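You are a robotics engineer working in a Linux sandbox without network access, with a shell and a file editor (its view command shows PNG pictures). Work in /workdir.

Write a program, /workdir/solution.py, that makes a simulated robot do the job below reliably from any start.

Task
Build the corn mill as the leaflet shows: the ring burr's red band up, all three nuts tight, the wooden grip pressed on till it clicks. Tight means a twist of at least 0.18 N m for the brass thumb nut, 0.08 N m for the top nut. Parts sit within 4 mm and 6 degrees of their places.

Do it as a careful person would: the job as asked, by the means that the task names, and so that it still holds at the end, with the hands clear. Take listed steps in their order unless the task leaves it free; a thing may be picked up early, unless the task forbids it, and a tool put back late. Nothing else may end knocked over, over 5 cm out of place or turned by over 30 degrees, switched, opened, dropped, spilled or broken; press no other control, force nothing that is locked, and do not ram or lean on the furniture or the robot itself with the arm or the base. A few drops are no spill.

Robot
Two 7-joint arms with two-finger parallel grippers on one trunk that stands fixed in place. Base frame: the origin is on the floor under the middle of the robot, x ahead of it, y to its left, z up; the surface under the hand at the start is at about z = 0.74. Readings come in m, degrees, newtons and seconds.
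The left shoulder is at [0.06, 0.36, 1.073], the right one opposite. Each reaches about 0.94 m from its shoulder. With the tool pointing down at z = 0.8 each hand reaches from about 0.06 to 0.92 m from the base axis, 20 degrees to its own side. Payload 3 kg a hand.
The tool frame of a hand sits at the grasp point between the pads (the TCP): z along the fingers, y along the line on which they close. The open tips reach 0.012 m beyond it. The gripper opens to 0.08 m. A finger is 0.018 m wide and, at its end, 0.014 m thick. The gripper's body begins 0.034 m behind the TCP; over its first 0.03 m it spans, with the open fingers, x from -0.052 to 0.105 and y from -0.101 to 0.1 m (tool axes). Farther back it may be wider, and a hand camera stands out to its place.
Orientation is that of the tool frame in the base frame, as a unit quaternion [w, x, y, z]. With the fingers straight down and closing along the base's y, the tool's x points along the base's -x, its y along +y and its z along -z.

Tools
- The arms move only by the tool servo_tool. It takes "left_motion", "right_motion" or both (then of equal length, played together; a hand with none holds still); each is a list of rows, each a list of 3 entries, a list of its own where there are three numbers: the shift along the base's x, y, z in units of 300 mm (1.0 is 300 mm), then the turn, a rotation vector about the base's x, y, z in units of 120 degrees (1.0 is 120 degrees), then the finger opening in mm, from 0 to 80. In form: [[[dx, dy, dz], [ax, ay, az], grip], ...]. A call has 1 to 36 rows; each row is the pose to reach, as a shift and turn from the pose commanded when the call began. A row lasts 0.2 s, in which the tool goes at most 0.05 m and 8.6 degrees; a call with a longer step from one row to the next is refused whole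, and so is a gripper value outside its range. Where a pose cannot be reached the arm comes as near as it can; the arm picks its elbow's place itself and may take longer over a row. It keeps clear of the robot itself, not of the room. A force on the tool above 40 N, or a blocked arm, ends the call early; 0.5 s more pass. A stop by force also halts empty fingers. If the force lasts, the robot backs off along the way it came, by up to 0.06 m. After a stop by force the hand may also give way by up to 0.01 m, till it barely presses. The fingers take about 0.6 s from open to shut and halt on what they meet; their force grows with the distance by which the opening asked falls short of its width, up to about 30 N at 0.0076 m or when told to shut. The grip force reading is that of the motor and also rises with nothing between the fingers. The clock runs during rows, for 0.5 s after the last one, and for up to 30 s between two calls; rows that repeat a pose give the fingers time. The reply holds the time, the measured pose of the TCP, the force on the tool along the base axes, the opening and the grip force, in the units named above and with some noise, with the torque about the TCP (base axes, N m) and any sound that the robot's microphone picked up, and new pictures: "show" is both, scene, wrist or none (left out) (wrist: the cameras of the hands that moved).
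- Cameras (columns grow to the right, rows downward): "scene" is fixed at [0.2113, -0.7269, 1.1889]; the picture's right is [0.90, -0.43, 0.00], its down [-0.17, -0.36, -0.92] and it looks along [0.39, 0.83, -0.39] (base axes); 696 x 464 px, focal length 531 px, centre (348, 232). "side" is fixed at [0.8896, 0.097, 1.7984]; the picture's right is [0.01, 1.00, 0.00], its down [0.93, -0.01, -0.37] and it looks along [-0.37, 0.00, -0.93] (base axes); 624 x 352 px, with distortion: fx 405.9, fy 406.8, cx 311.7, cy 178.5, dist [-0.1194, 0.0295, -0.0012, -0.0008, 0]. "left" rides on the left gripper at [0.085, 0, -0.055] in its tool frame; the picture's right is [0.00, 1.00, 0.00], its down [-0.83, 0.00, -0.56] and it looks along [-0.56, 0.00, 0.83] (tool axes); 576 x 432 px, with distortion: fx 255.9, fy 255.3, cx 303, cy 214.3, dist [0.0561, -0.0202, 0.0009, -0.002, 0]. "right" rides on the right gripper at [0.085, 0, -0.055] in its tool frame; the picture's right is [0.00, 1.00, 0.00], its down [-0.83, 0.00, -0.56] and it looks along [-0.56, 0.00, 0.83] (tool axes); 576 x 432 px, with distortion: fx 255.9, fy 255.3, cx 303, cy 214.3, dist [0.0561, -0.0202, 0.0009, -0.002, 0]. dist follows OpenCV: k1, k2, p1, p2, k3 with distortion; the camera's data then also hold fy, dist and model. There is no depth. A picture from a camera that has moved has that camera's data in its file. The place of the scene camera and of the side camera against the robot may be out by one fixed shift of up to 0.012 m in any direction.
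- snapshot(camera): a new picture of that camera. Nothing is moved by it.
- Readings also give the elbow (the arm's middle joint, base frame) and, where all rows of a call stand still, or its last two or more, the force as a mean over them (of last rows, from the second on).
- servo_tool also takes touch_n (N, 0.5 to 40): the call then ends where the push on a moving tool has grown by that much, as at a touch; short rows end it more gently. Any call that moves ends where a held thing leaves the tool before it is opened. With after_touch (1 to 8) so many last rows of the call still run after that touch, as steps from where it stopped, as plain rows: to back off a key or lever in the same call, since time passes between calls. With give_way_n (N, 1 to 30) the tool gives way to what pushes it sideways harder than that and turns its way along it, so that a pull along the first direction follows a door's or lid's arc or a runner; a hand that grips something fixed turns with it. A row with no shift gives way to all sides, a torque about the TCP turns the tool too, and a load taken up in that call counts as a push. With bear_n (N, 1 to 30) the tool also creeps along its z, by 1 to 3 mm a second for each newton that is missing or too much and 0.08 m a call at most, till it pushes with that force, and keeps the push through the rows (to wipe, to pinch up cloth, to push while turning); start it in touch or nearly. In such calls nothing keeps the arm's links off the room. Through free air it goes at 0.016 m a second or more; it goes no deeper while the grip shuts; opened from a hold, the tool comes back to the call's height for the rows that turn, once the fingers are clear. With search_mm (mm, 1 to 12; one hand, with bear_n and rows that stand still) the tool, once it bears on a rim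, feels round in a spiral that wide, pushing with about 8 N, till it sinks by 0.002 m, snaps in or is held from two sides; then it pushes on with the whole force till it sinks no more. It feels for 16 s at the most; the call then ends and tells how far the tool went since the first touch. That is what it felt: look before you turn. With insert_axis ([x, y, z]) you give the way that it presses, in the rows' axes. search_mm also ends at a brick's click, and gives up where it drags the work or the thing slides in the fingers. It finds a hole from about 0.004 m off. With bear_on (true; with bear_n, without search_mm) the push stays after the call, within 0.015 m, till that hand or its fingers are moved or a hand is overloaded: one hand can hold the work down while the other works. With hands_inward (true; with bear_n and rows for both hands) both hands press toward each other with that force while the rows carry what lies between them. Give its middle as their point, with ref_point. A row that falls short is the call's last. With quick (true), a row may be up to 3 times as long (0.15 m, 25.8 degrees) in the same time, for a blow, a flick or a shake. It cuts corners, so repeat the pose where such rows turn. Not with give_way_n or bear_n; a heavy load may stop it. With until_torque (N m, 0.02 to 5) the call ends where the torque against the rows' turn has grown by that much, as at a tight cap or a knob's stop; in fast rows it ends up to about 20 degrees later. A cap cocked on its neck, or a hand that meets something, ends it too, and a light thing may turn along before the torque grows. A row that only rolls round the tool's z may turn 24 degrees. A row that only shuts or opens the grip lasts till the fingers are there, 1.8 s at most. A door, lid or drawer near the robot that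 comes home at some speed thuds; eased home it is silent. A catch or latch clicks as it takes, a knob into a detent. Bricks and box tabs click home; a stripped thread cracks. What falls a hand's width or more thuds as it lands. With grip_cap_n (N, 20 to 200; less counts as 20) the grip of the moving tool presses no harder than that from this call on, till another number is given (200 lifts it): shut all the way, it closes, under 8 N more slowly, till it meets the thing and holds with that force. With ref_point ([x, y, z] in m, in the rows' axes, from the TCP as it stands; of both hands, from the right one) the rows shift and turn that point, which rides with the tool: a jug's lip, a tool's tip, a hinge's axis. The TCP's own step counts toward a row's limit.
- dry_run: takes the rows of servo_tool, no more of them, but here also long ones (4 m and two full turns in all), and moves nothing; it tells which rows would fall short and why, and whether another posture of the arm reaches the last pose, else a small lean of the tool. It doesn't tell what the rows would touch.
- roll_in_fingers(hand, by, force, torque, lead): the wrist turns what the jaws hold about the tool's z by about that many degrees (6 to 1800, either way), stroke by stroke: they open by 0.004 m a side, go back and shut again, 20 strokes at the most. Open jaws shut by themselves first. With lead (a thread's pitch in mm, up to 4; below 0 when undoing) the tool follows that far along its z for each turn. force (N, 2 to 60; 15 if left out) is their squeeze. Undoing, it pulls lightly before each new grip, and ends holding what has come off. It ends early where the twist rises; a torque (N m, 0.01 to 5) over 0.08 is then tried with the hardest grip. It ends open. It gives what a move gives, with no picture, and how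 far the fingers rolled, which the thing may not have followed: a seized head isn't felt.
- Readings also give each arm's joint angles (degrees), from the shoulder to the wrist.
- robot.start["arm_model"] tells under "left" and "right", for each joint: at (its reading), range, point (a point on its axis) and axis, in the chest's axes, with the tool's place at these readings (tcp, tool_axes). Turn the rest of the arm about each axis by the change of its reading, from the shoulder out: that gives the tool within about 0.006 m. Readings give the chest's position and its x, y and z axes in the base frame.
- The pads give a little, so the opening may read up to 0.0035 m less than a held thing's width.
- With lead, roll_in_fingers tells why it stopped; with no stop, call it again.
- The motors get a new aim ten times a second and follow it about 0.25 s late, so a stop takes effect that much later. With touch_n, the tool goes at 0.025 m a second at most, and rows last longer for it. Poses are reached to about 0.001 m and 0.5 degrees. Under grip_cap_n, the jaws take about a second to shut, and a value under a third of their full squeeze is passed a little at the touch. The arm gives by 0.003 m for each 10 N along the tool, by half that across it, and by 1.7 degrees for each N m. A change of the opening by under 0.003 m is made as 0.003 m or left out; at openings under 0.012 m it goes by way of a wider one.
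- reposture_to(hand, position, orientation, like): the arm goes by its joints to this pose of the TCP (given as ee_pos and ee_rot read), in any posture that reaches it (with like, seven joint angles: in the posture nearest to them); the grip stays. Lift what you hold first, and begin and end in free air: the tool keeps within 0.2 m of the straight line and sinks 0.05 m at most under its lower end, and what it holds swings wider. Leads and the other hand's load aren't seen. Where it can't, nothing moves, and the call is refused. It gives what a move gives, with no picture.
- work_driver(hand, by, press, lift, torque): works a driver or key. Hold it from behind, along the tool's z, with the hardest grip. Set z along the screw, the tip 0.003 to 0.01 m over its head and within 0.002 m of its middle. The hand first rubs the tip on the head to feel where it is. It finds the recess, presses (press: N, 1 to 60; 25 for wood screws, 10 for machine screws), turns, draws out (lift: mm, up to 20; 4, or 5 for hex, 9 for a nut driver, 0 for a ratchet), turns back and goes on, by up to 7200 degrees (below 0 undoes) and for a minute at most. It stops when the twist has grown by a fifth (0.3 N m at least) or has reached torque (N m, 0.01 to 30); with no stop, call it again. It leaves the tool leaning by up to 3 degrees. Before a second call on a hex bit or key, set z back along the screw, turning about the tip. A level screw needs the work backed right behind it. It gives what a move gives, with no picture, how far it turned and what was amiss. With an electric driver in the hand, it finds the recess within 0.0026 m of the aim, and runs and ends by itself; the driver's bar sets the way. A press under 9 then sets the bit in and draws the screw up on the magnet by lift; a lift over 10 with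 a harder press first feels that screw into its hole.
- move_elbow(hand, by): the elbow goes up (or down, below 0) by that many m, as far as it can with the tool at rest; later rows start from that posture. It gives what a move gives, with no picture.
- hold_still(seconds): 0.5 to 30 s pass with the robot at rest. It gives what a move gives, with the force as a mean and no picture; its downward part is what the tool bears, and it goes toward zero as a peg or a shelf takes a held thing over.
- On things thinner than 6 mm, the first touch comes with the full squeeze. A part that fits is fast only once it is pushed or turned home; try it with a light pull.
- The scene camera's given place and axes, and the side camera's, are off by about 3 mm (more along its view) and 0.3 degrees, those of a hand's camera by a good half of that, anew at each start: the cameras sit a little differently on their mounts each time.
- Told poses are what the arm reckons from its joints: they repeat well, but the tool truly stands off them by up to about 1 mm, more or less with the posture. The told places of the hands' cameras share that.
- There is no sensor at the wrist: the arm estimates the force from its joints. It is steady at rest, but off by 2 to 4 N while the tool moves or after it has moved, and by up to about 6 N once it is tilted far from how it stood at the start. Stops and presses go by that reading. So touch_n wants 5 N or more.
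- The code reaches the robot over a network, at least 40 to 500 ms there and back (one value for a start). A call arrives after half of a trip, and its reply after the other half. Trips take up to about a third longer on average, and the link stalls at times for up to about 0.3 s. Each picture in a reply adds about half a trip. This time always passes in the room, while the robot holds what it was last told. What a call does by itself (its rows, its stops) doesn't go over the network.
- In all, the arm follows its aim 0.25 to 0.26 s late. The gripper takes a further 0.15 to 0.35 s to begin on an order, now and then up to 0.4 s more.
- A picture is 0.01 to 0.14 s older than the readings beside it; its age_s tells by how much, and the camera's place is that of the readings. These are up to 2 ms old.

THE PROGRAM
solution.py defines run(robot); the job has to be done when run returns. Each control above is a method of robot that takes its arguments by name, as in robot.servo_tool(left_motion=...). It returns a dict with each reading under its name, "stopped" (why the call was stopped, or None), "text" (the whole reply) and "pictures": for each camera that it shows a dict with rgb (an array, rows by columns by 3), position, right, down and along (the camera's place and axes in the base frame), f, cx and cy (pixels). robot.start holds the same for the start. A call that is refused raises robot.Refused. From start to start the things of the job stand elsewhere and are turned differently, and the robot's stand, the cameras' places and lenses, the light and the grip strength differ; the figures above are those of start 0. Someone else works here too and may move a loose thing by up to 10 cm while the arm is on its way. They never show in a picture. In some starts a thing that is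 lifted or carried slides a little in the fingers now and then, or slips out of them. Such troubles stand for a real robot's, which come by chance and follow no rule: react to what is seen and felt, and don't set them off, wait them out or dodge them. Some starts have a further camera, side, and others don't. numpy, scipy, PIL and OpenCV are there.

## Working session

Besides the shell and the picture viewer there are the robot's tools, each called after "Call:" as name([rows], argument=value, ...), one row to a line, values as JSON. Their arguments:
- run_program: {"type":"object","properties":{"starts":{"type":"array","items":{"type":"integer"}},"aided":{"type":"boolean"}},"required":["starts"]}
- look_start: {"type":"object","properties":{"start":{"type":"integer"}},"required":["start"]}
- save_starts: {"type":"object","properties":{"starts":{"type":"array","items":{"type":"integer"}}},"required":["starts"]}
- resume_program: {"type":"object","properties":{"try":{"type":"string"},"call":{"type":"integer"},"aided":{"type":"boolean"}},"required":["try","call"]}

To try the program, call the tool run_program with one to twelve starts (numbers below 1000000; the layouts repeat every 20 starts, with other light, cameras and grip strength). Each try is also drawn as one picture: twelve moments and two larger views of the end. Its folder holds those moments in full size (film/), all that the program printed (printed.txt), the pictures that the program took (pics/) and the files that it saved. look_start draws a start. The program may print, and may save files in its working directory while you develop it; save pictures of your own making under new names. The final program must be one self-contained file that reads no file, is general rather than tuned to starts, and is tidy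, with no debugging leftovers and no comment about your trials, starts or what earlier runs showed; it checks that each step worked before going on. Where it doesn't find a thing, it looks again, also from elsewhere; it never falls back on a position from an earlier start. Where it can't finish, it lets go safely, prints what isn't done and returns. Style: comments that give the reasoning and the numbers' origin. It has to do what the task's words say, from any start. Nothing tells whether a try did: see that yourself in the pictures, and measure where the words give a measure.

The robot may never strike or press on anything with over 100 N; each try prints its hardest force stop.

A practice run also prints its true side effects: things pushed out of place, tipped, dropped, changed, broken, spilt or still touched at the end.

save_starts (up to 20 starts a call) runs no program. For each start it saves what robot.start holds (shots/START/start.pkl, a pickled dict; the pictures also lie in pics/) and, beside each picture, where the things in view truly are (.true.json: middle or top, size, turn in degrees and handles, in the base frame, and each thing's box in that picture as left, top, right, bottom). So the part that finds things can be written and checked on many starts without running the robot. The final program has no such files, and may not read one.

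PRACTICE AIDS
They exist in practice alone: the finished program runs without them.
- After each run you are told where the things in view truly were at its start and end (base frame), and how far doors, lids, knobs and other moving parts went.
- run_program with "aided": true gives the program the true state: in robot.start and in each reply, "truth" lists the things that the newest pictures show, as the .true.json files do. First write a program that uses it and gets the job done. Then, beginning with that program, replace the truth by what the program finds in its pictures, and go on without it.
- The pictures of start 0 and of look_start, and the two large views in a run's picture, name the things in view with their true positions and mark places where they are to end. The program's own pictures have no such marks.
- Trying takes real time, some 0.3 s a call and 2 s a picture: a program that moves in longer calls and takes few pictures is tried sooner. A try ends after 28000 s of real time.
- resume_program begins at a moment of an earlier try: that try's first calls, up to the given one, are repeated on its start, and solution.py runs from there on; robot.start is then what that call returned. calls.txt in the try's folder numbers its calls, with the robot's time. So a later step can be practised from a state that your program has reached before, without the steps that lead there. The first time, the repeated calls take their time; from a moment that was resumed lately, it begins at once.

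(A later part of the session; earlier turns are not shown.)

```bash
cd /workdir && ls -la . src dev proto && cat src/a_geometry.py src/b_shapes.py
```

```text
.:
total 120
drwxr-xr-x 10 agent agent  4096 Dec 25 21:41 .
drwxr-xr-x 22 root  root   4096 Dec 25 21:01 ..
-rw-r--r--  1 agent agent 23990 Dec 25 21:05 all_true.txt
drwxr-xr-x  2 agent agent  4096 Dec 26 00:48 dev
-rw-r--r--  1 agent agent  1513 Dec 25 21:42 notes.txt
drwxr-xr-x  2 agent agent  4096 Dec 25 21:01 pics
drwxr-xr-x  2 agent agent  4096 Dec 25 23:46 proto
drwxr-xr-x 47 agent agent  4096 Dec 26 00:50 runs
drwxr-xr-x 22 agent agent  4096 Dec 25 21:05 shots
-rw-r--r--  1 agent agent 46643 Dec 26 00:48 solution.py
drwxr-xr-x  2 agent agent  4096 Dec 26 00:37 src
drwxr-xr-x  3 agent agent  4096 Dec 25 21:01 start0
drwxr-xr-x  2 agent agent  4096 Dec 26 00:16 v

dev:
total 280
drwxr-xr-x  2 agent agent   4096 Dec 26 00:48 .
drwxr-xr-x 10 agent agent   4096 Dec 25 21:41 ..
-rw-r--r--  1 agent agent   2598 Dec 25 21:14 base.py
-rw-r--r--  1 agent agent 137252 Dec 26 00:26 bodyfits.pkl
-rw-r--r--  1 agent agent   1562 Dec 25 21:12 cam.py
-rw-r--r--  1 agent agent    904 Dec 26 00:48 collect.py
-rw-r--r--  1 agent agent   3091 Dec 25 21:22 exp.py
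-rw-r--r--  1 agent agent   2069 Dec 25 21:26 kin.py
-rw-r--r--  1 agent agent  39752 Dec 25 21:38 layouts.pkl
-rw-r--r--  1 agent agent   2438 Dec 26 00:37 lib.py
-rw-r--r--  1 agent agent    362 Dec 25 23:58 logs.py
-rw-r--r--  1 agent agent   2592 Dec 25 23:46 mock.py
-rw-r--r--  1 agent agent    740 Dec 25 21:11 mont.py
-rw-r--r--  1 agent agent   3586 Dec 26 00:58 mounts.pkl
-rw-r--r--  1 agent agent    694 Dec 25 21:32 pad.py
-rw-r--r--  1 agent agent   4068 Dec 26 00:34 refine.py
-rw-r--r--  1 agent agent    471 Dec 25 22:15 short.py
-rw-r--r--  1 agent agent   2850 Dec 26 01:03 surveys.py
-rw-r--r--  1 agent agent   1172 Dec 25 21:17 t1.py
-rw-r--r--  1 agent agent    562 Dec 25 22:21 t10.py
-rw-r--r--  1 agent agent   1181 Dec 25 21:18 t2.py
-rw-r--r--  1 agent agent    777 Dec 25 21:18 t3.py
-rw-r--r--  1 agent agent    649 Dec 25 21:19 t4.py
-rw-r--r--  1 agent agent    562 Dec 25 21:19 t5.py
-rw-r--r--  1 agent agent    834 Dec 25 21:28 t6.py
-rw-r--r--  1 agent agent    689 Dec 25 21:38 t7.py
-rw-r--r--  1 agent agent    671 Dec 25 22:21 t8.py
-rw-r--r--  1 agent agent    527 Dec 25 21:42 t9.py

proto:
total 36
drwxr-xr-x  2 agent agent  4096 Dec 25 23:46 .
drwxr-xr-x 10 agent agent  4096 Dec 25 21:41 ..
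-rw-r--r--  1 agent agent  2908 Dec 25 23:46 exp_rig.py
-rw-r--r--  1 agent agent  3552 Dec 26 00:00 exp_top.py
-rw-r--r--  1 agent agent 16952 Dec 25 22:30 job1.py

src:
total 80
drwxr-xr-x  2 agent agent  4096 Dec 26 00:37 .
drwxr-xr-x 10 agent agent  4096 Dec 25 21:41 ..
-rw-r--r--  1 agent agent  2976 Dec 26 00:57 a_geometry.py
-rw-r--r--  1 agent agent 13143 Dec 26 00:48 b_shapes.py
-rw-r--r--  1 agent agent  9023 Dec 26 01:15 c_arms.py
-rw-r--r--  1 agent agent 11851 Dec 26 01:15 d_planner.py
-rw-r--r--  1 agent agent 12386 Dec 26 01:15 e_fit.py
-rw-r--r--  1 agent agent  9778 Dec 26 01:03 f_eyes.py
"""Build the corn mill of the leaflet with a two-armed robot."""
import math
from dataclasses import dataclass
from functools import cached_property, lru_cache
from itertools import pairwise, product

import cv2
import numpy as np
from scipy import ndimage
from scipy.sparse.csgraph import dijkstra
from scipy.spatial.transform import Rotation

MM = 0.001
TABLE = 0.74  # height of the work top
UP = np.array([0.0, 0.0, 1.0])


# ---------------------------------------------------------------- poses (4 x 4 matrices, metres)

def turn(axis, degrees):
    """A pure rotation about one of the axes "x", "y", "z"."""
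    pose = np.eye(4)
    pose[:3, :3] = Rotation.from_euler(axis, degrees, degrees=True).as_matrix()
    return pose


def shift(x=0.0, y=0.0, z=0.0):
    """A pure translation, given in mm like all sizes of the parts."""
    pose = np.eye(4)
    pose[:3, 3] = np.array([x, y, z]) * MM
    return pose


def moved(pose, offset):
    """The pose, shifted along the base's axes."""
    result = pose.copy()
    result[:3, 3] += offset
    return result


def raised(pose, mm):
    return moved(pose, UP * mm * MM)


def spun(pose, degrees, centre):
    """The pose, turned about the vertical through a point."""
    return moved(turn("z", degrees) @ moved(pose, -centre), centre)


def on_table(x, y, yaw=0.0):
    return moved(turn("z", yaw), [x, y, TABLE])


def inverse(pose):
    result = np.eye(4)
    result[:3, :3] = pose[:3, :3].T
    result[:3, 3] = -pose[:3, :3].T @ pose[:3, 3]
    return result


def apply(pose, points):
    return points @ pose[:3, :3].T + pose[:3, 3]


def yaw_of(pose):
    return math.degrees(math.atan2(pose[1, 0], pose[0, 0]))


def lean_of(pose):
    """Degrees between the pose's z and the vertical."""
    return math.degrees(math.acos(np.clip(pose[2, 2], -1, 1)))


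def wrap(degrees, period=360.0):
    return (degrees + period / 2) % period - period / 2


def rotation_between(start, end):
    """Rotation vector (degrees, base axes) that turns one pose's axes into the other's."""
    return Rotation.from_matrix(end[:3, :3] @ start[:3, :3].T).as_rotvec(degrees=True)


def gap(a, b):
    return float(np.linalg.norm(a[:3, 3] - b[:3, 3]))


def unit(vectors):
    return vectors / np.maximum(np.linalg.norm(vectors, axis=-1, keepdims=True), 1e-12)


def across(direction):
    """Two unit vectors at right angles to a direction and to each other."""
    return np.linalg.svd(direction[None])[2][1:]


def hand_down(yaw=0.0, tilt=0.0):
    """Fingers down; at yaw 0 the camera is on the robot's side. A positive tilt lifts the camera over the fingers."""
    return turn("z", yaw) @ turn("y", tilt + 180)


def between(start, end, share):
    """The pose that lies that share of the straight way from one pose to another."""
    pose = moved(start, share * (end[:3, 3] - start[:3, 3]))
    pose[:3, :3] = Rotation.from_rotvec(share * rotation_between(start, end), degrees=True).as_matrix() @ start[:3, :3]
    return pose
# ---------------------------------------------------------------- solids
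# Each solid gives its signed distance (for clearances and for what hides what) and its edges as seen from an eye.

def line(start, end, step):
    """Points along a straight edge, with their tangents."""
    start, end = np.asarray(start, float), np.asarray(end, float)
    count = max(1, round(np.linalg.norm(end - start) / step))
    share = (np.arange(count)[:, None] + 0.5) / count
    return np.c_[start + share * (end - start), np.tile(unit(end - start), (count, 1))]


class Box:
    def __init__(self, x, y, z):
        self.low, self.high = np.array([x, y, z], float).T * MM
        self.centre, self.half = (self.low + self.high) / 2, (self.high - self.low) / 2

    def distance(self, points):
        over = np.abs(points - self.centre) - self.half
        return np.linalg.norm(np.maximum(over, 0), axis=-1) + np.minimum(over.max(-1), 0)

    def edges(self, eye, step):
        return np.vstack([line(*(self.centre + self.half * np.roll([end, a, b], axis) for end in (-1, 1)), step)
                          for axis, a, b in product(range(3), (-1, 1), (-1, 1))])


class Lathe:
    """A turned solid. Its closed profile of (radius, height) points runs up the outside and down the inside."""

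    def __init__(self, profile):
        self.profile = np.array(profile, float) * MM
        reach, heights = self.profile[:, 0].max(), self.profile[:, 1]
        self.low, self.high = np.array([[-reach, -reach, heights.min()], [reach, reach, heights.max()]])
        sides = np.stack([self.profile, np.roll(self.profile, -1, 0)], 1)
        self.sides = sides[sides[:, :, 0].max(1) > 0]

    def distance(self, points):
        r, z = np.hypot(points[..., 0], points[..., 1])[..., None], points[..., 2:]
        (r0, z0), (dr, dz) = self.sides[:, 0].T, (self.sides[:, 1] - self.sides[:, 0]).T
        share = np.clip(((r - r0) * dr + (z - z0) * dz) / (dr * dr + dz * dz), 0, 1)
        nearest = np.sqrt(((r - r0 - share * dr) ** 2 + (z - z0 - share * dz) ** 2).min(-1))
        crossed = ((z0 > z) != (z0 + dz > z)) & (r < r0 + (z - z0) * dr / np.where(dz == 0, 1, dz))
        return np.where(crossed.sum(-1) % 2, -nearest, nearest)

    def edges(self, eye, step):
        found = []
        for r, z in self.profile[self.profile[:, 0] > 0]:
            a = np.linspace(0, 2 * np.pi, max(8, round(2 * np.pi * r / step)), endpoint=False)
            found.append(np.c_[r * np.cos(a), r * np.sin(a), z + 0 * a, -np.sin(a), np.cos(a), 0 * a])
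        for (r0, z0), (r1, z1) in self.sides[self.sides[:, 1, 1] - self.sides[:, 0, 1] > 1.5 * MM]:
            # The two lines along which the line of sight grazes this band of the outside.
            cosine = (r0 + (r1 - r0) / (z1 - z0) * (eye[2] - z0)) / max(np.hypot(eye[0], eye[1]), 1e-6)
            for sign in (-1, 1) if abs(cosine) < 1 else ():
                a = math.atan2(eye[1], eye[0]) + sign * math.acos(cosine)
                c, s = math.cos(a), math.sin(a)
                found.append(line([r0 * c, r0 * s, z0], [r1 * c, r1 * s, z1], step))
        return np.vstack(found)


class Hexagon:
    """An upright six-sided prism with two flats across x."""

    def __init__(self, across_flats, bottom, top):
        self.half, self.bottom, self.top = across_flats / 2 * MM, bottom * MM, top * MM
        angles = np.radians([0, 60, 120])
        self.normals = np.array([np.cos(angles), np.sin(angles)])
        reach = self.half / math.cos(math.pi / 6)
        self.low, self.high = np.array([[-self.half, -reach, self.bottom], [self.half, reach, self.top]])

    def distance(self, points):
        sideways = np.abs(points[..., :2] @ self.normals).max(-1) - self.half
        return np.maximum(sideways, np.maximum(self.bottom - points[..., 2], points[..., 2] - self.top))

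    def edges(self, eye, step):
        angles = np.radians(np.arange(30, 391, 60))
        corners = np.c_[np.cos(angles), np.sin(angles)] * self.high[1]
        return np.vstack([line([*a, z], [*b, z], step) for a, b in pairwise(corners) for z in (self.bottom, self.top)]
                         + [line([*a, self.bottom], [*a, self.top], step) for a in corners[1:]])


class Placed:
    """A solid, put at a pose."""

    def __init__(self, solid, pose):
        self.solid, self.pose, self.back = solid, pose, inverse(pose)
        corners = apply(pose, corners_of(solid))
        self.low, self.high = corners.min(0), corners.max(0)

    def distance(self, points):
        return self.solid.distance(apply(self.back, points))

    def edges(self, eye, step):
        found = self.solid.edges(apply(self.back, eye), step)
        return np.c_[apply(self.pose, found[:, :3]), found[:, 3:] @ self.pose[:3, :3].T]


class Lines:
    """Bare straight edges, which hide nothing."""

    def __init__(self, ends):
        self.ends = np.array(ends, float) * MM
        self.middle = self.ends.mean((0, 1))

    def edges(self, eye, step):
        return np.vstack([line(start, end, step) for start, end in self.ends])

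    @staticmethod
    def hides(points, eye, margin):
        return np.zeros(len(points), bool)


def corners_of(solid):
    return np.array(list(product(*zip(solid.low, solid.high))))


def rod(radius, bottom, top, x=0):
    solid = Lathe([(0, bottom), (radius, bottom), (radius, top), (0, top)])
    return Placed(solid, shift(x)) if x else solid


class Shape:
    """Solids, less holes, plus solids that stand in the holes."""

    def __init__(self, solids, holes=(), inserts=()):
        self.solids, self.holes, self.inserts = list(solids), list(holes), list(inserts)
        self.low = np.min([s.low for s in self.solids], 0)
        self.high = np.max([s.high for s in self.solids], 0)
        self.middle = (self.low + self.high) / 2
        self.radius = float(np.linalg.norm(self.high - self.low) / 2)

    def distance(self, points):
        result = np.min([s.distance(points) for s in self.solids], 0)
        for hole in self.holes:
            # The 0.3 mm keep a hole that ends flush with a face from leaving a skin there.
            result = np.maximum(result, 0.3 * MM - hole.distance(points))
        for insert in self.inserts:
            result = np.minimum(result, insert.distance(points))
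        return result

    def seams(self, eye, step):
        found = np.vstack([s.edges(eye, step) for s in self.solids + self.holes + self.inserts])
        return found[np.abs(self.distance(found[:, :3])) < 0.4 * MM]

    def edges(self, eye, step):
        """The seams that show in a picture: where the surface bends by some 20 degrees, or the sight grazes it."""
        found = self.seams(eye, step)
        points, tangents = found[:, :3], found[:, 3:]
        side = unit(np.cross(tangents, eye - points))
        depth = np.cross(side, tangents)
        here, *around = self.distance(points + 0.5 * MM * np.array([0 * side, side, -side, depth, -depth]))
        rises = (np.array(around) - here) / (0.5 * MM)
        return found[(np.abs(rises.sum(0)) > 0.4) | (rises[2:].min(0) > -0.1)]

    @cached_property
    def outline(self):
        """Points on the seams. Two shapes that collide have such points of one inside the other."""
        points = np.vstack([self.seams(eye, 6 * MM)[:, :3] for eye in np.eye(3)])
        return np.unique(points.round(4), axis=0)

    @cached_property
    def hulls(self):
        return [solid.edges(np.ones(3), 8 * MM)[:, :3] for solid in self.solids]

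    @cached_property
    def inside(self):
        """Points within the shape: wherever they show in a picture, it has the shape's colour."""
        step = max(2.5 * MM, self.radius / 16)
        points = np.vstack([list(product(*map(np.arange, solid.low + 1.5 * MM, solid.high, [step] * 3)))
                            for solid in self.solids])
        return points[self.distance(points) < -1.2 * MM]

    def nearest(self, points, far):
        """The least distance of the points from the shape, up to `far`."""
        points = points[((points > self.low - far) & (points < self.high + far)).all(1)]
        return min(far, self.distance(points).min()) if len(points) else far

    def hides(self, points, eye, margin):
        """Which rays to the eye come within `margin` of the shape. Each is walked in steps as long as it is free."""
        way = unit(eye - points)
        with np.errstate(divide="ignore", invalid="ignore"):
            a, b = (self.low - margin - points) / way, (self.high + margin - points) / way
        walked = np.maximum(np.nanmax(np.minimum(a, b), 1), 1.2 * MM)
        leaves = np.minimum(np.nanmin(np.maximum(a, b), 1), np.linalg.norm(eye - points, axis=1))
        hidden = np.zeros(len(points), bool)
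        for count in range(24):
            going = np.flatnonzero((walked < leaves) & ~hidden)
            if not len(going):
                break
            free = self.distance(points[going] + way[going] * walked[going, None])
            hidden[going] = free < margin
            walked[going] += np.maximum(free - margin, (1 + 0.25 * count) * MM)
        return hidden


# ---------------------------------------------------------------- the kit
# Sizes in mm, measured in close pictures. Each part's origin is at the bottom of its main axis. The body's x runs
# along its two posts and its drawer opening faces -y.

POST = 64  # the posts stand this far from the spindle
BODY = Shape(
    [Box((-88, 88), (-115, 70), (0, 12)), Box((-76, 76), (-58, 58), (14, 85))]
    + [Placed(Lathe([(0, 85), (9, 85), (9, 88), (6, 88), (6, 138), (2.85, 138), (2.85, 161), (0, 161)]), shift(x))
       for x in (-POST, POST)],
    [Lathe([(0, 47), (22.25, 47), (22.25, 67), (27.75, 67), (27.75, 85), (0, 85)]), Box((-31, 31), (-58, 45), (14, 47))],
    [Lathe([(5.25, 50), (9, 50), (9, 64), (5.25, 64)])])
DRAWER = Shape(
    [Box((-27.6, 27.6), (0, 98), (0, 30.3)), Box((-35.6, 35.6), (-11.5, 0), (0, 36)),
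     Placed(Lathe([(0, 11.5), (4, 11.5), (4, 22), (9.7, 22), (9.7, 31.5), (0, 31.5)]), shift(z=18.5) @ turn("x", 90))],
    [Box((-23.8, 23.8), (4, 94), (4, 30.3))])
PEG_BLOCK = Shape([Box((-30, 30), (-30, 30), (0, 20.7))])
SPINDLE = Shape([Lathe([(0, 0), (4, 0), (4, 15), (8, 15), (8, 17.5), (4, 17.5), (4, 130), (2.85, 130), (2.85, 143),
                        (0, 143)])])
CONE = Shape([Lathe([(0, 0), (17.6, 0), (17.6, 2), (11, 15), (11, 29), (0, 29)])], [Hexagon(10, 0, 29)])
RING = Shape([Lathe([(21, 0), (27.2, 0), (27.2, 26), (26, 28), (21, 28), (17, 11.5)])])
HOPPER = Shape([Lathe([(28, 0), (31.7, 0), (31.7, 12), (26, 12), (49, 36), (49, 51), (45.8, 51), (45.8, 35.7),
                       (21.5, 9.5), (28, 9.5)])])
BRIDGE = Shape([Box((-78, 78), (-11, 11), (0, 12))],
               [rod(4.75, 0, 12), rod(3.9, 0, 12, -POST), rod(3.9, 0, 12, POST)])
THUMB_NUT = Shape([Lathe([(3.4, 0), (8.3, 0), (8.3, 4.5), (12.6, 4.5), (12, 14.8), (3.4, 14.8)])])
SPACER = Shape([Lathe([(4.5, 0), (9.5, 0), (9.5, 20), (5.5, 20), (4.5, 19)])])
CRANK_ARM = 78  # from the crank's hexagon to its peg
CRANK = Shape([rod(12, 0, 10), Box((0, CRANK_ARM), (-7.8, 7.8), (0, 10)), rod(11, 0, 10, CRANK_ARM),
               rod(3, 10, 21.3, CRANK_ARM)], [Hexagon(7.75, 0, 10)])
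TOP_NUT = Shape([Lathe([(3, 0.8), (12.7, 0.8), (13, 13.5), (11, 17.7), (0, 20), (0, 14), (3, 14)])])
GRIP = Shape([Lathe([(3, 0), (10.5, 0), (12.2, 7), (13.7, 16), (14, 22), (13.1, 27.5), (11, 31), (0, 33), (0, 14),
                     (3, 14)])])
# The leaflet's board leans back by 25 degrees from its foot edge, on a stand.
LEAFLET = Shape([Placed(Box((-210, 210), (0, 3), (0, 293)), turn("x", -25)), Box((-195, 195), (100, 193), (0, 180))])
WALL = Shape([Box((0, 100), (-900, 900), (0, 900))])


@lru_cache(maxsize=None)
def finger_shape(opening):
    """Both fingers in the tool's axes, at an opening in whole mm. Behind its pad each finger slants outward."""
    return Shape(Box((-half, half), sorted([side * (opening / 2 + near), side * (opening / 2 + far)]), z)
                 for side in (-1, 1)
                 for half, near, far, z in ((9, 0, 14.5, (-6.5, 12)), (9, 9, 19.5, (-12, -6.5)),
                                            (9.5, 12, 23, (-18, -12)), (10.5, 13, 27, (-34, -18))))


def pad_edges(opening):
    """The four edges of each black finger tip that the hand's own camera sees sharply."""
    edges = [((9.05, 2.5, 9.2), (9.05, 9, 9.2)), ((-8.25, 2.5, -5.9), (-8.25, 7.5, -5.9)),
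             ((9.15, 9.35, 8), (9.15, 9.35, -4.5)), ((6.75, 7.95, -6.25), (-6.25, 7.95, -6.25))]
    return Lines([[(x, side * (opening / 2 + y), z) for x, y, z in edge] for edge in edges for side in (-1, 1)])


@lru_cache(maxsize=None)
def hand_shape(opening):
    return Shape([Box((-19.5, 19.5), (-103, 103), (-105, -34)), Box((-32, 32), (-45, 45), (-110, -66)),  # palm
                  Box((-52, -28), (-17, 17), (-80, -44)),  # the block on its back
                  Box((75, 110), (-13, 13), (-82, -48)),  # the camera and its stalk
                  Placed(rod(6, 0, 54), shift(30, 0, -95) @ turn("y", 68)),
                  Box((-30, 30), (-90, 90), (-150, -110)), rod(46, -250, -110),  # wrist
                  *finger_shape(opening).solids])
```

```bash
cd /workdir && cat src/c_arms.py src/d_planner.py
```

```text
# ---------------------------------------------------------------- the arms

class Trouble(Exception):
    """A step didn't work; the message says how."""


class Kinematics:
    """One arm's geometry, from the axes that the robot tells. Joint angles are in radians; all works on batches."""

    def __init__(self, model, chest):
        self.at = np.radians(model["at"])
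        self.low, self.high = np.radians(model["range"]).T
        self.points = np.array(model["point"]) + chest
        self.axes = unit(np.array(model["axis"], float))
        self.cross = np.array([np.cross(np.eye(3), axis) for axis in self.axes])
        self.tool = moved(np.eye(4), np.array(model["tcp"]) + chest)
        self.tool[:3, :3] = Rotation.from_matrix(np.array(model["tool_axes"]).T).as_matrix()

    def chain(self, joints):
        """The tool's pose, and each joint's point and axis."""
        angle = (np.atleast_2d(joints) - self.at)[..., None, None]
        steps = np.tile(np.eye(4), angle.shape[:2] + (1, 1))
        steps[..., :3, :3] += np.sin(angle) * self.cross + (1 - np.cos(angle)) * (self.cross @ self.cross)
        steps[..., :3, 3] = self.points - (steps[..., :3, :3] @ self.points[..., None])[..., 0]
        for joint in range(1, 7):
            steps[:, joint] = steps[:, joint - 1] @ steps[:, joint]
        points = (steps[..., :3, :3] @ self.points[..., None])[..., 0] + steps[..., :3, 3]
        return steps[:, 6] @ self.tool, points, (steps[..., :3, :3] @ self.axes[..., None])[..., 0]

    def jacobian(self, joints):
        """The tool's pose and how it follows the joints; a radian of turn weighs like 0.3 m."""
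        tool, points, axes = self.chain(joints)
        return tool, np.concatenate([np.cross(axes, tool[:, None, :3, 3] - points), 0.3 * axes], 2).transpose(0, 2, 1)

    def solve(self, poses, seeds, rounds=25, relax=0.0):
        """Damped least squares. With relax, the spare freedom takes the joints off their limits."""
        joints = np.array(seeds, float)
        middle, half = (self.high + self.low) / 2, (self.high - self.low) / 2
        for count in range(rounds):
            tool, jacobian = self.jacobian(joints)
            twist = Rotation.from_matrix(poses[:, :3, :3] @ tool[:, :3, :3].transpose(0, 2, 1)).as_rotvec()
            error = np.c_[poses[:, :3, 3] - tool[:, :3, 3], 0.3 * twist]
            wish = -((joints - middle) / half) ** 7 * relax * (count < rounds - 6)
            rest = error[..., None] - jacobian @ wish[..., None]
            back = jacobian.transpose(0, 2, 1)
            change = wish + (back @ np.linalg.solve(jacobian @ back + 1e-4 * np.eye(6), rest))[..., 0]
            change /= np.maximum(1, np.abs(change).max(1) / 0.35)[:, None]
            joints = np.clip(joints + change, self.low, self.high)
        return joints, np.linalg.norm(error, axis=1) < 1 * MM

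    def strain(self, joints):
        """How awkward postures are: near a joint's limit, a singularity or the arm's own links. About 0 is easy."""
        joints = np.atleast_2d(joints)
        room = np.degrees(np.minimum(joints - self.low, self.high - joints))
        tool, jacobian = self.jacobian(joints)
        weakest = np.linalg.svd(jacobian, compute_uv=False)[:, -1]
        return ((np.maximum(0, 1 - room / 22) ** 2).sum(1) * 6 + np.maximum(0, 1 - weakest / 0.09) ** 2 * 8
                + 0.35 * joints[:, 2] ** 2 + 0.2 * joints[:, 4] ** 2)

    def postures(self, poses):
        """The easiest posture for each pose and its strain (infinite where there is none)."""
        poses = np.array(poses)
        away = poses[:, :3, 3] - self.points[0]
        bearing = np.arctan2(away[:, 1], away[:, 0]) * np.sign(self.axes[0, 2])
        # The search starts with the elbow up or swung to either side, and the last joint wound either way.
        seeds = np.radians([[swing, 15, -swing, 130, 0, 45, roll] for swing in (0, -55, 55) for roll in (-140, 40)])
        seeds = (seeds[:, None] + bearing[:, None] * np.eye(7)[0]).reshape(-1, 7)
        joints, reached = self.solve(np.tile(poses, (6, 1, 1)), np.clip(seeds, self.low, self.high), 45, 0.5)
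        strain = np.where(reached, self.strain(joints), np.inf).reshape(6, -1)
        best, index = strain.argmin(0), np.arange(len(poses))
        return joints.reshape(6, -1, 7)[best, index], strain[best, index]

    def links(self, joints):
        """Centres of the balls that wrap the arm from its shoulder to its wrist."""
        points = self.chain(joints)[1]
        share = np.linspace(0, 1, 6)[:, None]
        return np.concatenate([points[:, None, a] + share * (points[:, None, b] - points[:, None, a])
                               for a, b in ((1, 2), (3, 4))], 1)


class Arm:
    """One arm with its hand. All moves are worked out from the measured pose."""

    def __init__(self, robot, side, readings):
        self.robot, self.side, self.readings = robot, side, readings
        self.kinematics = Kinematics(robot.start["arm_model"][side], np.array(robot.start["chest position"]))
        self.grip = 80.0  # the opening asked for, mm
        self.held = None  # the part in the fingers
        self.in_hand = None  # its pose in the tool's axes

    def reading(self, name):
        return np.array(self.readings[f"{self.side}_{name}"], float)

    @property
    def pose(self):
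        pose = moved(np.eye(4), self.reading("ee_pos"))
        pose[:3, :3] = Rotation.from_quat(np.roll(self.reading("ee_rot"), -1)).as_matrix()
        return pose

    @property
    def load_pose(self):
        return self.pose @ self.in_hand

    @property
    def joints(self):
        return np.radians(self.reading("joint angles"))

    @property
    def opening(self):
        return float(self.reading("gripper_width")) / MM

    @property
    def push(self):
        """The upward force on the tool, in N. Its zero drifts by a few N from posture to posture."""
        return self.reading("contact_force")[2]

    def call(self, control, **arguments):
        reply = getattr(self.robot, control)(**arguments)
        self.readings.update(reply)
        if self.held and (self.opening < 1.5 or "left the tool" in (reply["stopped"] or "")):
            raise Trouble(f"the {self.held.name} slipped out of the fingers")
        return reply

    def servo(self, rows, **options):
        """Rows of (shift in m, rotation vector in degrees). Tells whether a stop that the options ask for came."""
        motion = [[list(offset / 0.3), list(twist / 120), float(self.grip)] for offset, twist in rows]
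        try:
            stopped = self.call("servo_tool", **{f"{self.side}_motion": motion}, **options)["stopped"]
        except self.robot.Refused as refusal:
            raise Trouble(f"the {self.side} arm can't move so") from refusal
        if stopped and not options:
            raise Trouble(f"the {self.side} arm was stopped: {stopped}")
        return bool(stopped)

    def move(self, target, step=20.0, **options):
        """Goes straight to a pose, by `step` mm a row (0.2 s)."""
        offset, twist = target[:3, 3] - self.pose[:3, 3], rotation_between(self.pose, target)
        count = max(1, math.ceil(max(np.linalg.norm(offset) / MM / step, np.linalg.norm(twist) / min(8, step))))
        for done in range(0, count, 36):
            shares = np.arange(1, min(36, count - done) + 1) / count
            if self.servo([(offset * share, twist * share) for share in shares], **options):
                return True
        return False

    def put(self, pose, step=20.0, **options):
        """Moves so that the held part gets to a pose."""
        return self.move(pose @ inverse(self.in_hand), step, **options)

    def roll(self, degrees, step=24.0, sink=0.0, **options):
        """Turns the downward tool clockwise as seen from above, going down by `sink` mm meanwhile."""
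        count = math.ceil(abs(degrees) / step)
        shares, axis = np.arange(1, count + 1) / count, self.pose[:3, 2]
        return self.servo([(axis * sink * MM * share, axis * degrees * share) for share in shares], **options)

    def stay(self, rows=1, **options):
        return self.servo([(np.zeros(3), np.zeros(3))] * rows, **options)

        self.grip = min(80.0, opening)
        self.stay(2)

    def unload(self, free):
        """Rises till the push is back at what it read in free air. The arm gives by 0.3 mm for each N."""
        for _ in range(8):
            if self.push < free + 3.5:
                break
            self.servo([(UP * min(0.3 * (self.push - free), 5) * MM, np.zeros(3))])

    def reposture(self, joints):
        pose = self.kinematics.chain(joints)[0][0]
        orientation = np.roll(Rotation.from_matrix(pose[:3, :3]).as_quat(), 1)
        stopped = self.call("reposture_to", hand=self.side, position=list(pose[:3, 3]), orientation=list(orientation),
                            like=list(np.degrees(joints)))["stopped"]
        if stopped:
            raise Trouble(f"the {self.side} arm was stopped on its way: {stopped}")


# ---------------------------------------------------------------- what stands where, and ways among it

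@dataclass(eq=False)
class Thing:
    name: str
    shape: Shape
    tint: tuple = None  # see Picture.tints
    symmetry: int = 0  # after how many degrees about its axis it is as before; 0 if it is round
    holds: tuple = ()  # how the hand takes it to fit it
    pose: np.ndarray = None  # where it was last seen
    lost: bool = True  # it has to be looked for
    seat: np.ndarray = None  # its pose in the axes of the mill's body, once it is on the mill

    @property
    def turns(self):
        """The turns about its axis that make no difference to it."""
        return [turn("z", yaw) for yaw in range(0, 360, self.symmetry or 15)]


@dataclass
class Option:
    """A way that an arm can go."""
    cost: float
    arm: Arm
    number: int  # which of the ways that were offered
    joints: np.ndarray  # the posture at its start
    sweep: list  # (shape, pose) of the hand and its load along it
    blockers: list  # what has to be moved first


FAR = 40 * MM  # clearances beyond this are all the same
LINK_RADIUS = 75 * MM


def apart(shape, pose, other, other_pose):
    """Distance between two shapes, up to FAR."""
    relative = inverse(other_pose) @ pose
    middle = apply(relative, shape.middle)
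    if np.linalg.norm(middle - np.clip(middle, other.low, other.high)) > shape.radius + FAR:
        return FAR
    return min(other.nearest(apply(relative, shape.outline), FAR),
               shape.nearest(apply(inverse(relative), other.outline), FAR))


class Planner:
    """Clearances in the room, and travel by ways that keep them."""

    def __init__(self, arms, things):
        self.arms, self.things = arms, things

    def standing(self, ignore=()):
        carried = [arm.held for arm in self.arms]
        return [t for t in self.things if t.pose is not None and t not in ignore and t not in carried]

    def room(self, shape, pose, ignore=()):
        """Distance of a shape from the nearest thing."""
        return min([FAR] + [apart(shape, pose, t.shape, t.pose) for t in self.standing(ignore)])

    @staticmethod
    def height(shape, pose):
        return (shape.outline @ pose[2, :3]).min() + pose[2, 3] - TABLE

    def link_room(self, arm, joints):
        """Distance of the arm's links from the table and the things, and of its hand from its own column."""
        balls = arm.kinematics.links(joints)[0]
        nearest = [t.shape.nearest(apply(inverse(t.pose), balls), LINK_RADIUS + FAR) for t in self.standing()]
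        column = np.linspace(balls[0] - [0, 0, 0.33], balls[0], 6)
        own = hand_shape(80).nearest(apply(inverse(arm.kinematics.chain(joints)[0][0]), column), LINK_RADIUS + FAR)
        return min(nearest + [own, balls[:, 2].min() - TABLE]) - LINK_RADIUS

    def other_arm_room(self, arm, joints):
        """Distance from the other arm; each hand counts as two balls of 0.13 m."""
        def balls(which, angles):
            hand = apply(which.kinematics.chain(angles)[0][0], np.array([[0.01, 0, -0.06], [0, 0, -0.16]]))
            return np.vstack([which.kinematics.links(angles)[0], hand]), np.r_[np.full(12, LINK_RADIUS), 0.13, 0.13]
        other = next(a for a in self.arms if a is not arm)
        (mine, my_radii), (its, its_radii) = balls(arm, joints), balls(other, other.joints)
        return (np.linalg.norm(mine[:, None] - its, axis=2) - my_radii[:, None] - its_radii).min()

    def travel_room(self, arm, joints):
        """The least clearance of the whole arm with its load."""
        tool = arm.kinematics.chain(joints)[0][0]
        shapes = [(hand_shape(round(arm.opening)), tool)] + ([(arm.held.shape, tool @ arm.in_hand)] if arm.held else [])
        return min([self.link_room(arm, joints), self.other_arm_room(arm, joints)]
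                   + [min(self.room(*placed), self.height(*placed)) for placed in shapes])

    def passable(self, arm, start, end, end_rooms):
        """Can the joints turn evenly from one posture to another?

        25 mm of room are asked, except near ends that have less themselves.
        """
        count = 3 + int(np.abs(end - start).max() / math.radians(4))
        path = np.linspace(start, end, count)
        places = arm.kinematics.chain(path)[0][:, :3, 3]
        for index in sorted(range(1, count - 1), key=lambda i: -(i & -i)):  # coarse steps first
            asked = min(0.7 * room + 0.08 * np.linalg.norm(places[index] - at)
                        for room, at in zip(end_rooms, places[[0, -1]]))
            if self.travel_room(arm, path[index]) < min(asked, 25 * MM):
                return False
        return True

    def hops(self, arm, start, end):
        """The robot turns its joints evenly only if the tool stays near the straight line, so long ways are halved."""
        places = arm.kinematics.chain(np.linspace(start, end, 9))[0][:, :3, 3]
        bulge = np.linalg.norm(places - np.linspace(places[0], places[-1], 9), axis=1).max()
        sink = min(places[0, 2], places[-1, 2]) - places[:, 2].min()
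        if bulge < 0.12 and sink < 0.03 and np.abs(end - start).max() < math.radians(200):
            return [end]
        return self.hops(arm, start, (start + end) / 2) + self.hops(arm, (start + end) / 2, end)

    @staticmethod
    def ladder(arm, joints):
        """Postures with the tool higher and higher over its place, or as near to that as the arm gets."""
        kinematics = arm.kinematics
        pose, rungs = kinematics.chain(joints)[0][0], [joints]
        for rise in np.arange(0.05, max(0.06, TABLE + 0.45 - pose[2, 3]), 0.06):
            joints = kinematics.solve(moved(pose, UP * rise)[None], joints[None], 10)[0][0]
            rungs.append(np.clip(joints, kinematics.low + 0.08, kinematics.high - 0.08))
        return rungs

    def route(self, arm, goal):
        """The shortest free way to a posture, by the ladders over both ends and their middle.

        Only the links on what is so far the shortest way get checked.
        """
        start = arm.joints
        ladders = [self.ladder(arm, joints) for joints in (start, goal, (start + goal) / 2)]
        nodes = np.array([start, goal] + [rung for ladder in ladders for rung in ladder[1:]])
        rooms = np.array([self.travel_room(arm, joints) for joints in nodes])
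        usable = (rooms > np.clip(0.7 * rooms[:2].min(), 0, 25 * MM)) | (np.arange(len(nodes)) < 2)
        nodes, rooms = nodes[usable], rooms[usable]
        lengths = np.abs(nodes[:, None] - nodes).max(2) + 0.7  # each hop also takes time to start and stop
        checked = set()
        while True:
            total, previous = dijkstra(lengths, indices=1, return_predecessors=True)
            if np.isinf(total[0]):
                return None
            path = [0]
            while path[-1] != 1:
                path.append(previous[path[-1]])
            for a, b in zip(path, path[1:]):
                if (a, b) not in checked and not self.passable(arm, nodes[a], nodes[b], rooms[[a, b]]):
                    lengths[a, b] = lengths[b, a] = np.inf
                    break
                checked.add((a, b))
            else:
                return [hop for a, b in zip(path, path[1:]) for hop in self.hops(arm, nodes[a], nodes[b])]

    def hop(self, arm, joints, splits=2):
        """The robot refuses a few hops that look fine from here; those are tried in halves."""
        try:
            arm.reposture(joints)
        except arm.robot.Refused as refusal:
            if not splits:
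                raise Trouble(f"the {arm.side} arm can't go there") from refusal
            self.hop(arm, (arm.joints + joints) / 2, splits - 1)
            self.hop(arm, joints, splits - 1)

    def travel(self, arm, goal):
        route = self.route(arm, goal)
        if route is None:
            raise Trouble(f"no free way for the {arm.side} arm")
        for joints in route:
            self.hop(arm, joints)

    def park(self, arm):
        """Takes an arm out to its own side, where the other one never needs to go."""
        sign = 1 if arm.side == "left" else -1
        pose = moved(hand_down(45 * sign), [0.30, 0.70 * sign, 1.15])
        if gap(arm.pose, pose) > 0.02:
            self.travel(arm, arm.kinematics.postures([pose])[0][0])

    def start(self, option):
        """Takes an arm to the start of its way, and the other one out of it."""
        for other in self.arms:
            if other is not option.arm:
                self.park(other)
        self.travel(option.arm, option.joints)

    def postures_along(self, arm, ways):
        """For each way of tool poses: the posture at its first pose, and the highest strain along it."""
        kinematics = arm.kinematics
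        results = []
        # Near the shoulder a posture may serve one end of a way only, so it is sought from both ends.
        for poses in (ways, ways[:, ::-1]):
            joints, strain = kinematics.postures(poses[:, 0])
            ends = [joints]
            for step in range(1, poses.shape[1]):
                joints, reached = kinematics.solve(poses[:, step], ends[-1], 12)
                smooth = reached & (np.abs(joints - ends[-1]).max(1) < math.radians(40))
                strain = np.where(smooth, np.maximum(strain, kinematics.strain(joints)), np.inf)
                ends.append(joints)
            results.append((ends[0 if poses is ways else -1], strain))
        (forward, forward_strain), (backward, backward_strain) = results
        return (np.where((backward_strain < forward_strain)[:, None], backward, forward),
                np.minimum(forward_strain, backward_strain))

    def rate(self, way, opening, load, ignore, movable):
        """A way's cost, sweep and blockers. Room costs nothing from 12 mm on; under 1.5 mm the way is blocked."""
        hand = hand_shape(round(opening))
        if self.height(hand, way[-1]) < 1 * MM:
            return np.inf, [], []
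        poses = [between(start, end, share) for start, end in pairwise(way[::-1])
                 for share in np.linspace(0, 1, 2 + int(gap(start, end) / (25 * MM)))]
        hands = [(hand, pose) for pose in poses]
        sweep = hands + ([(load[0], pose @ load[1]) for pose in poses] if load else [])
        least, blockers = FAR, []
        for thing in sorted(self.standing(ignore), key=lambda thing: thing in movable):
            room = FAR
            for placed in sweep if thing.seat is None else hands:  # the load is meant to touch the mill
                room = min(room, apart(*placed, thing.shape, thing.pose))
                if room < 1.5 * MM:
                    break
            if thing in movable and room < 4 * MM:  # it may have been seen from afar only
                blockers.append(thing)
            elif room < 1.5 * MM:
                return np.inf, [], []
            else:
                least = min(least, room)
        return 8 * max(0.0, 1 - least / (12 * MM)) ** 2 + 15 * len(blockers), sweep, blockers

    def options(self, arms, ways, opening, load=None, ignore=(), movable=()):
        """The ways (lists of tool poses) that an arm can go, the cheapest first. A load is (shape, pose in hand)."""
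        rated = [self.rate(way, opening, load, ignore, movable) for way in ways]
        free, found = [number for number, (cost, *_) in enumerate(rated) if cost < np.inf], []
        for arm in arms if free else ():
            for number, joints, strain in zip(free, *self.postures_along(arm, np.array(ways)[free])):
                cost, sweep, blockers = rated[number]
                if strain < np.inf and self.link_room(arm, joints) > 0:
                    cost += strain + 0.1 * np.abs(joints - arm.joints).max()
                    found.append(Option(cost, arm, number, joints, sweep, blockers))
        return sorted(found, key=lambda option: option.cost)
```

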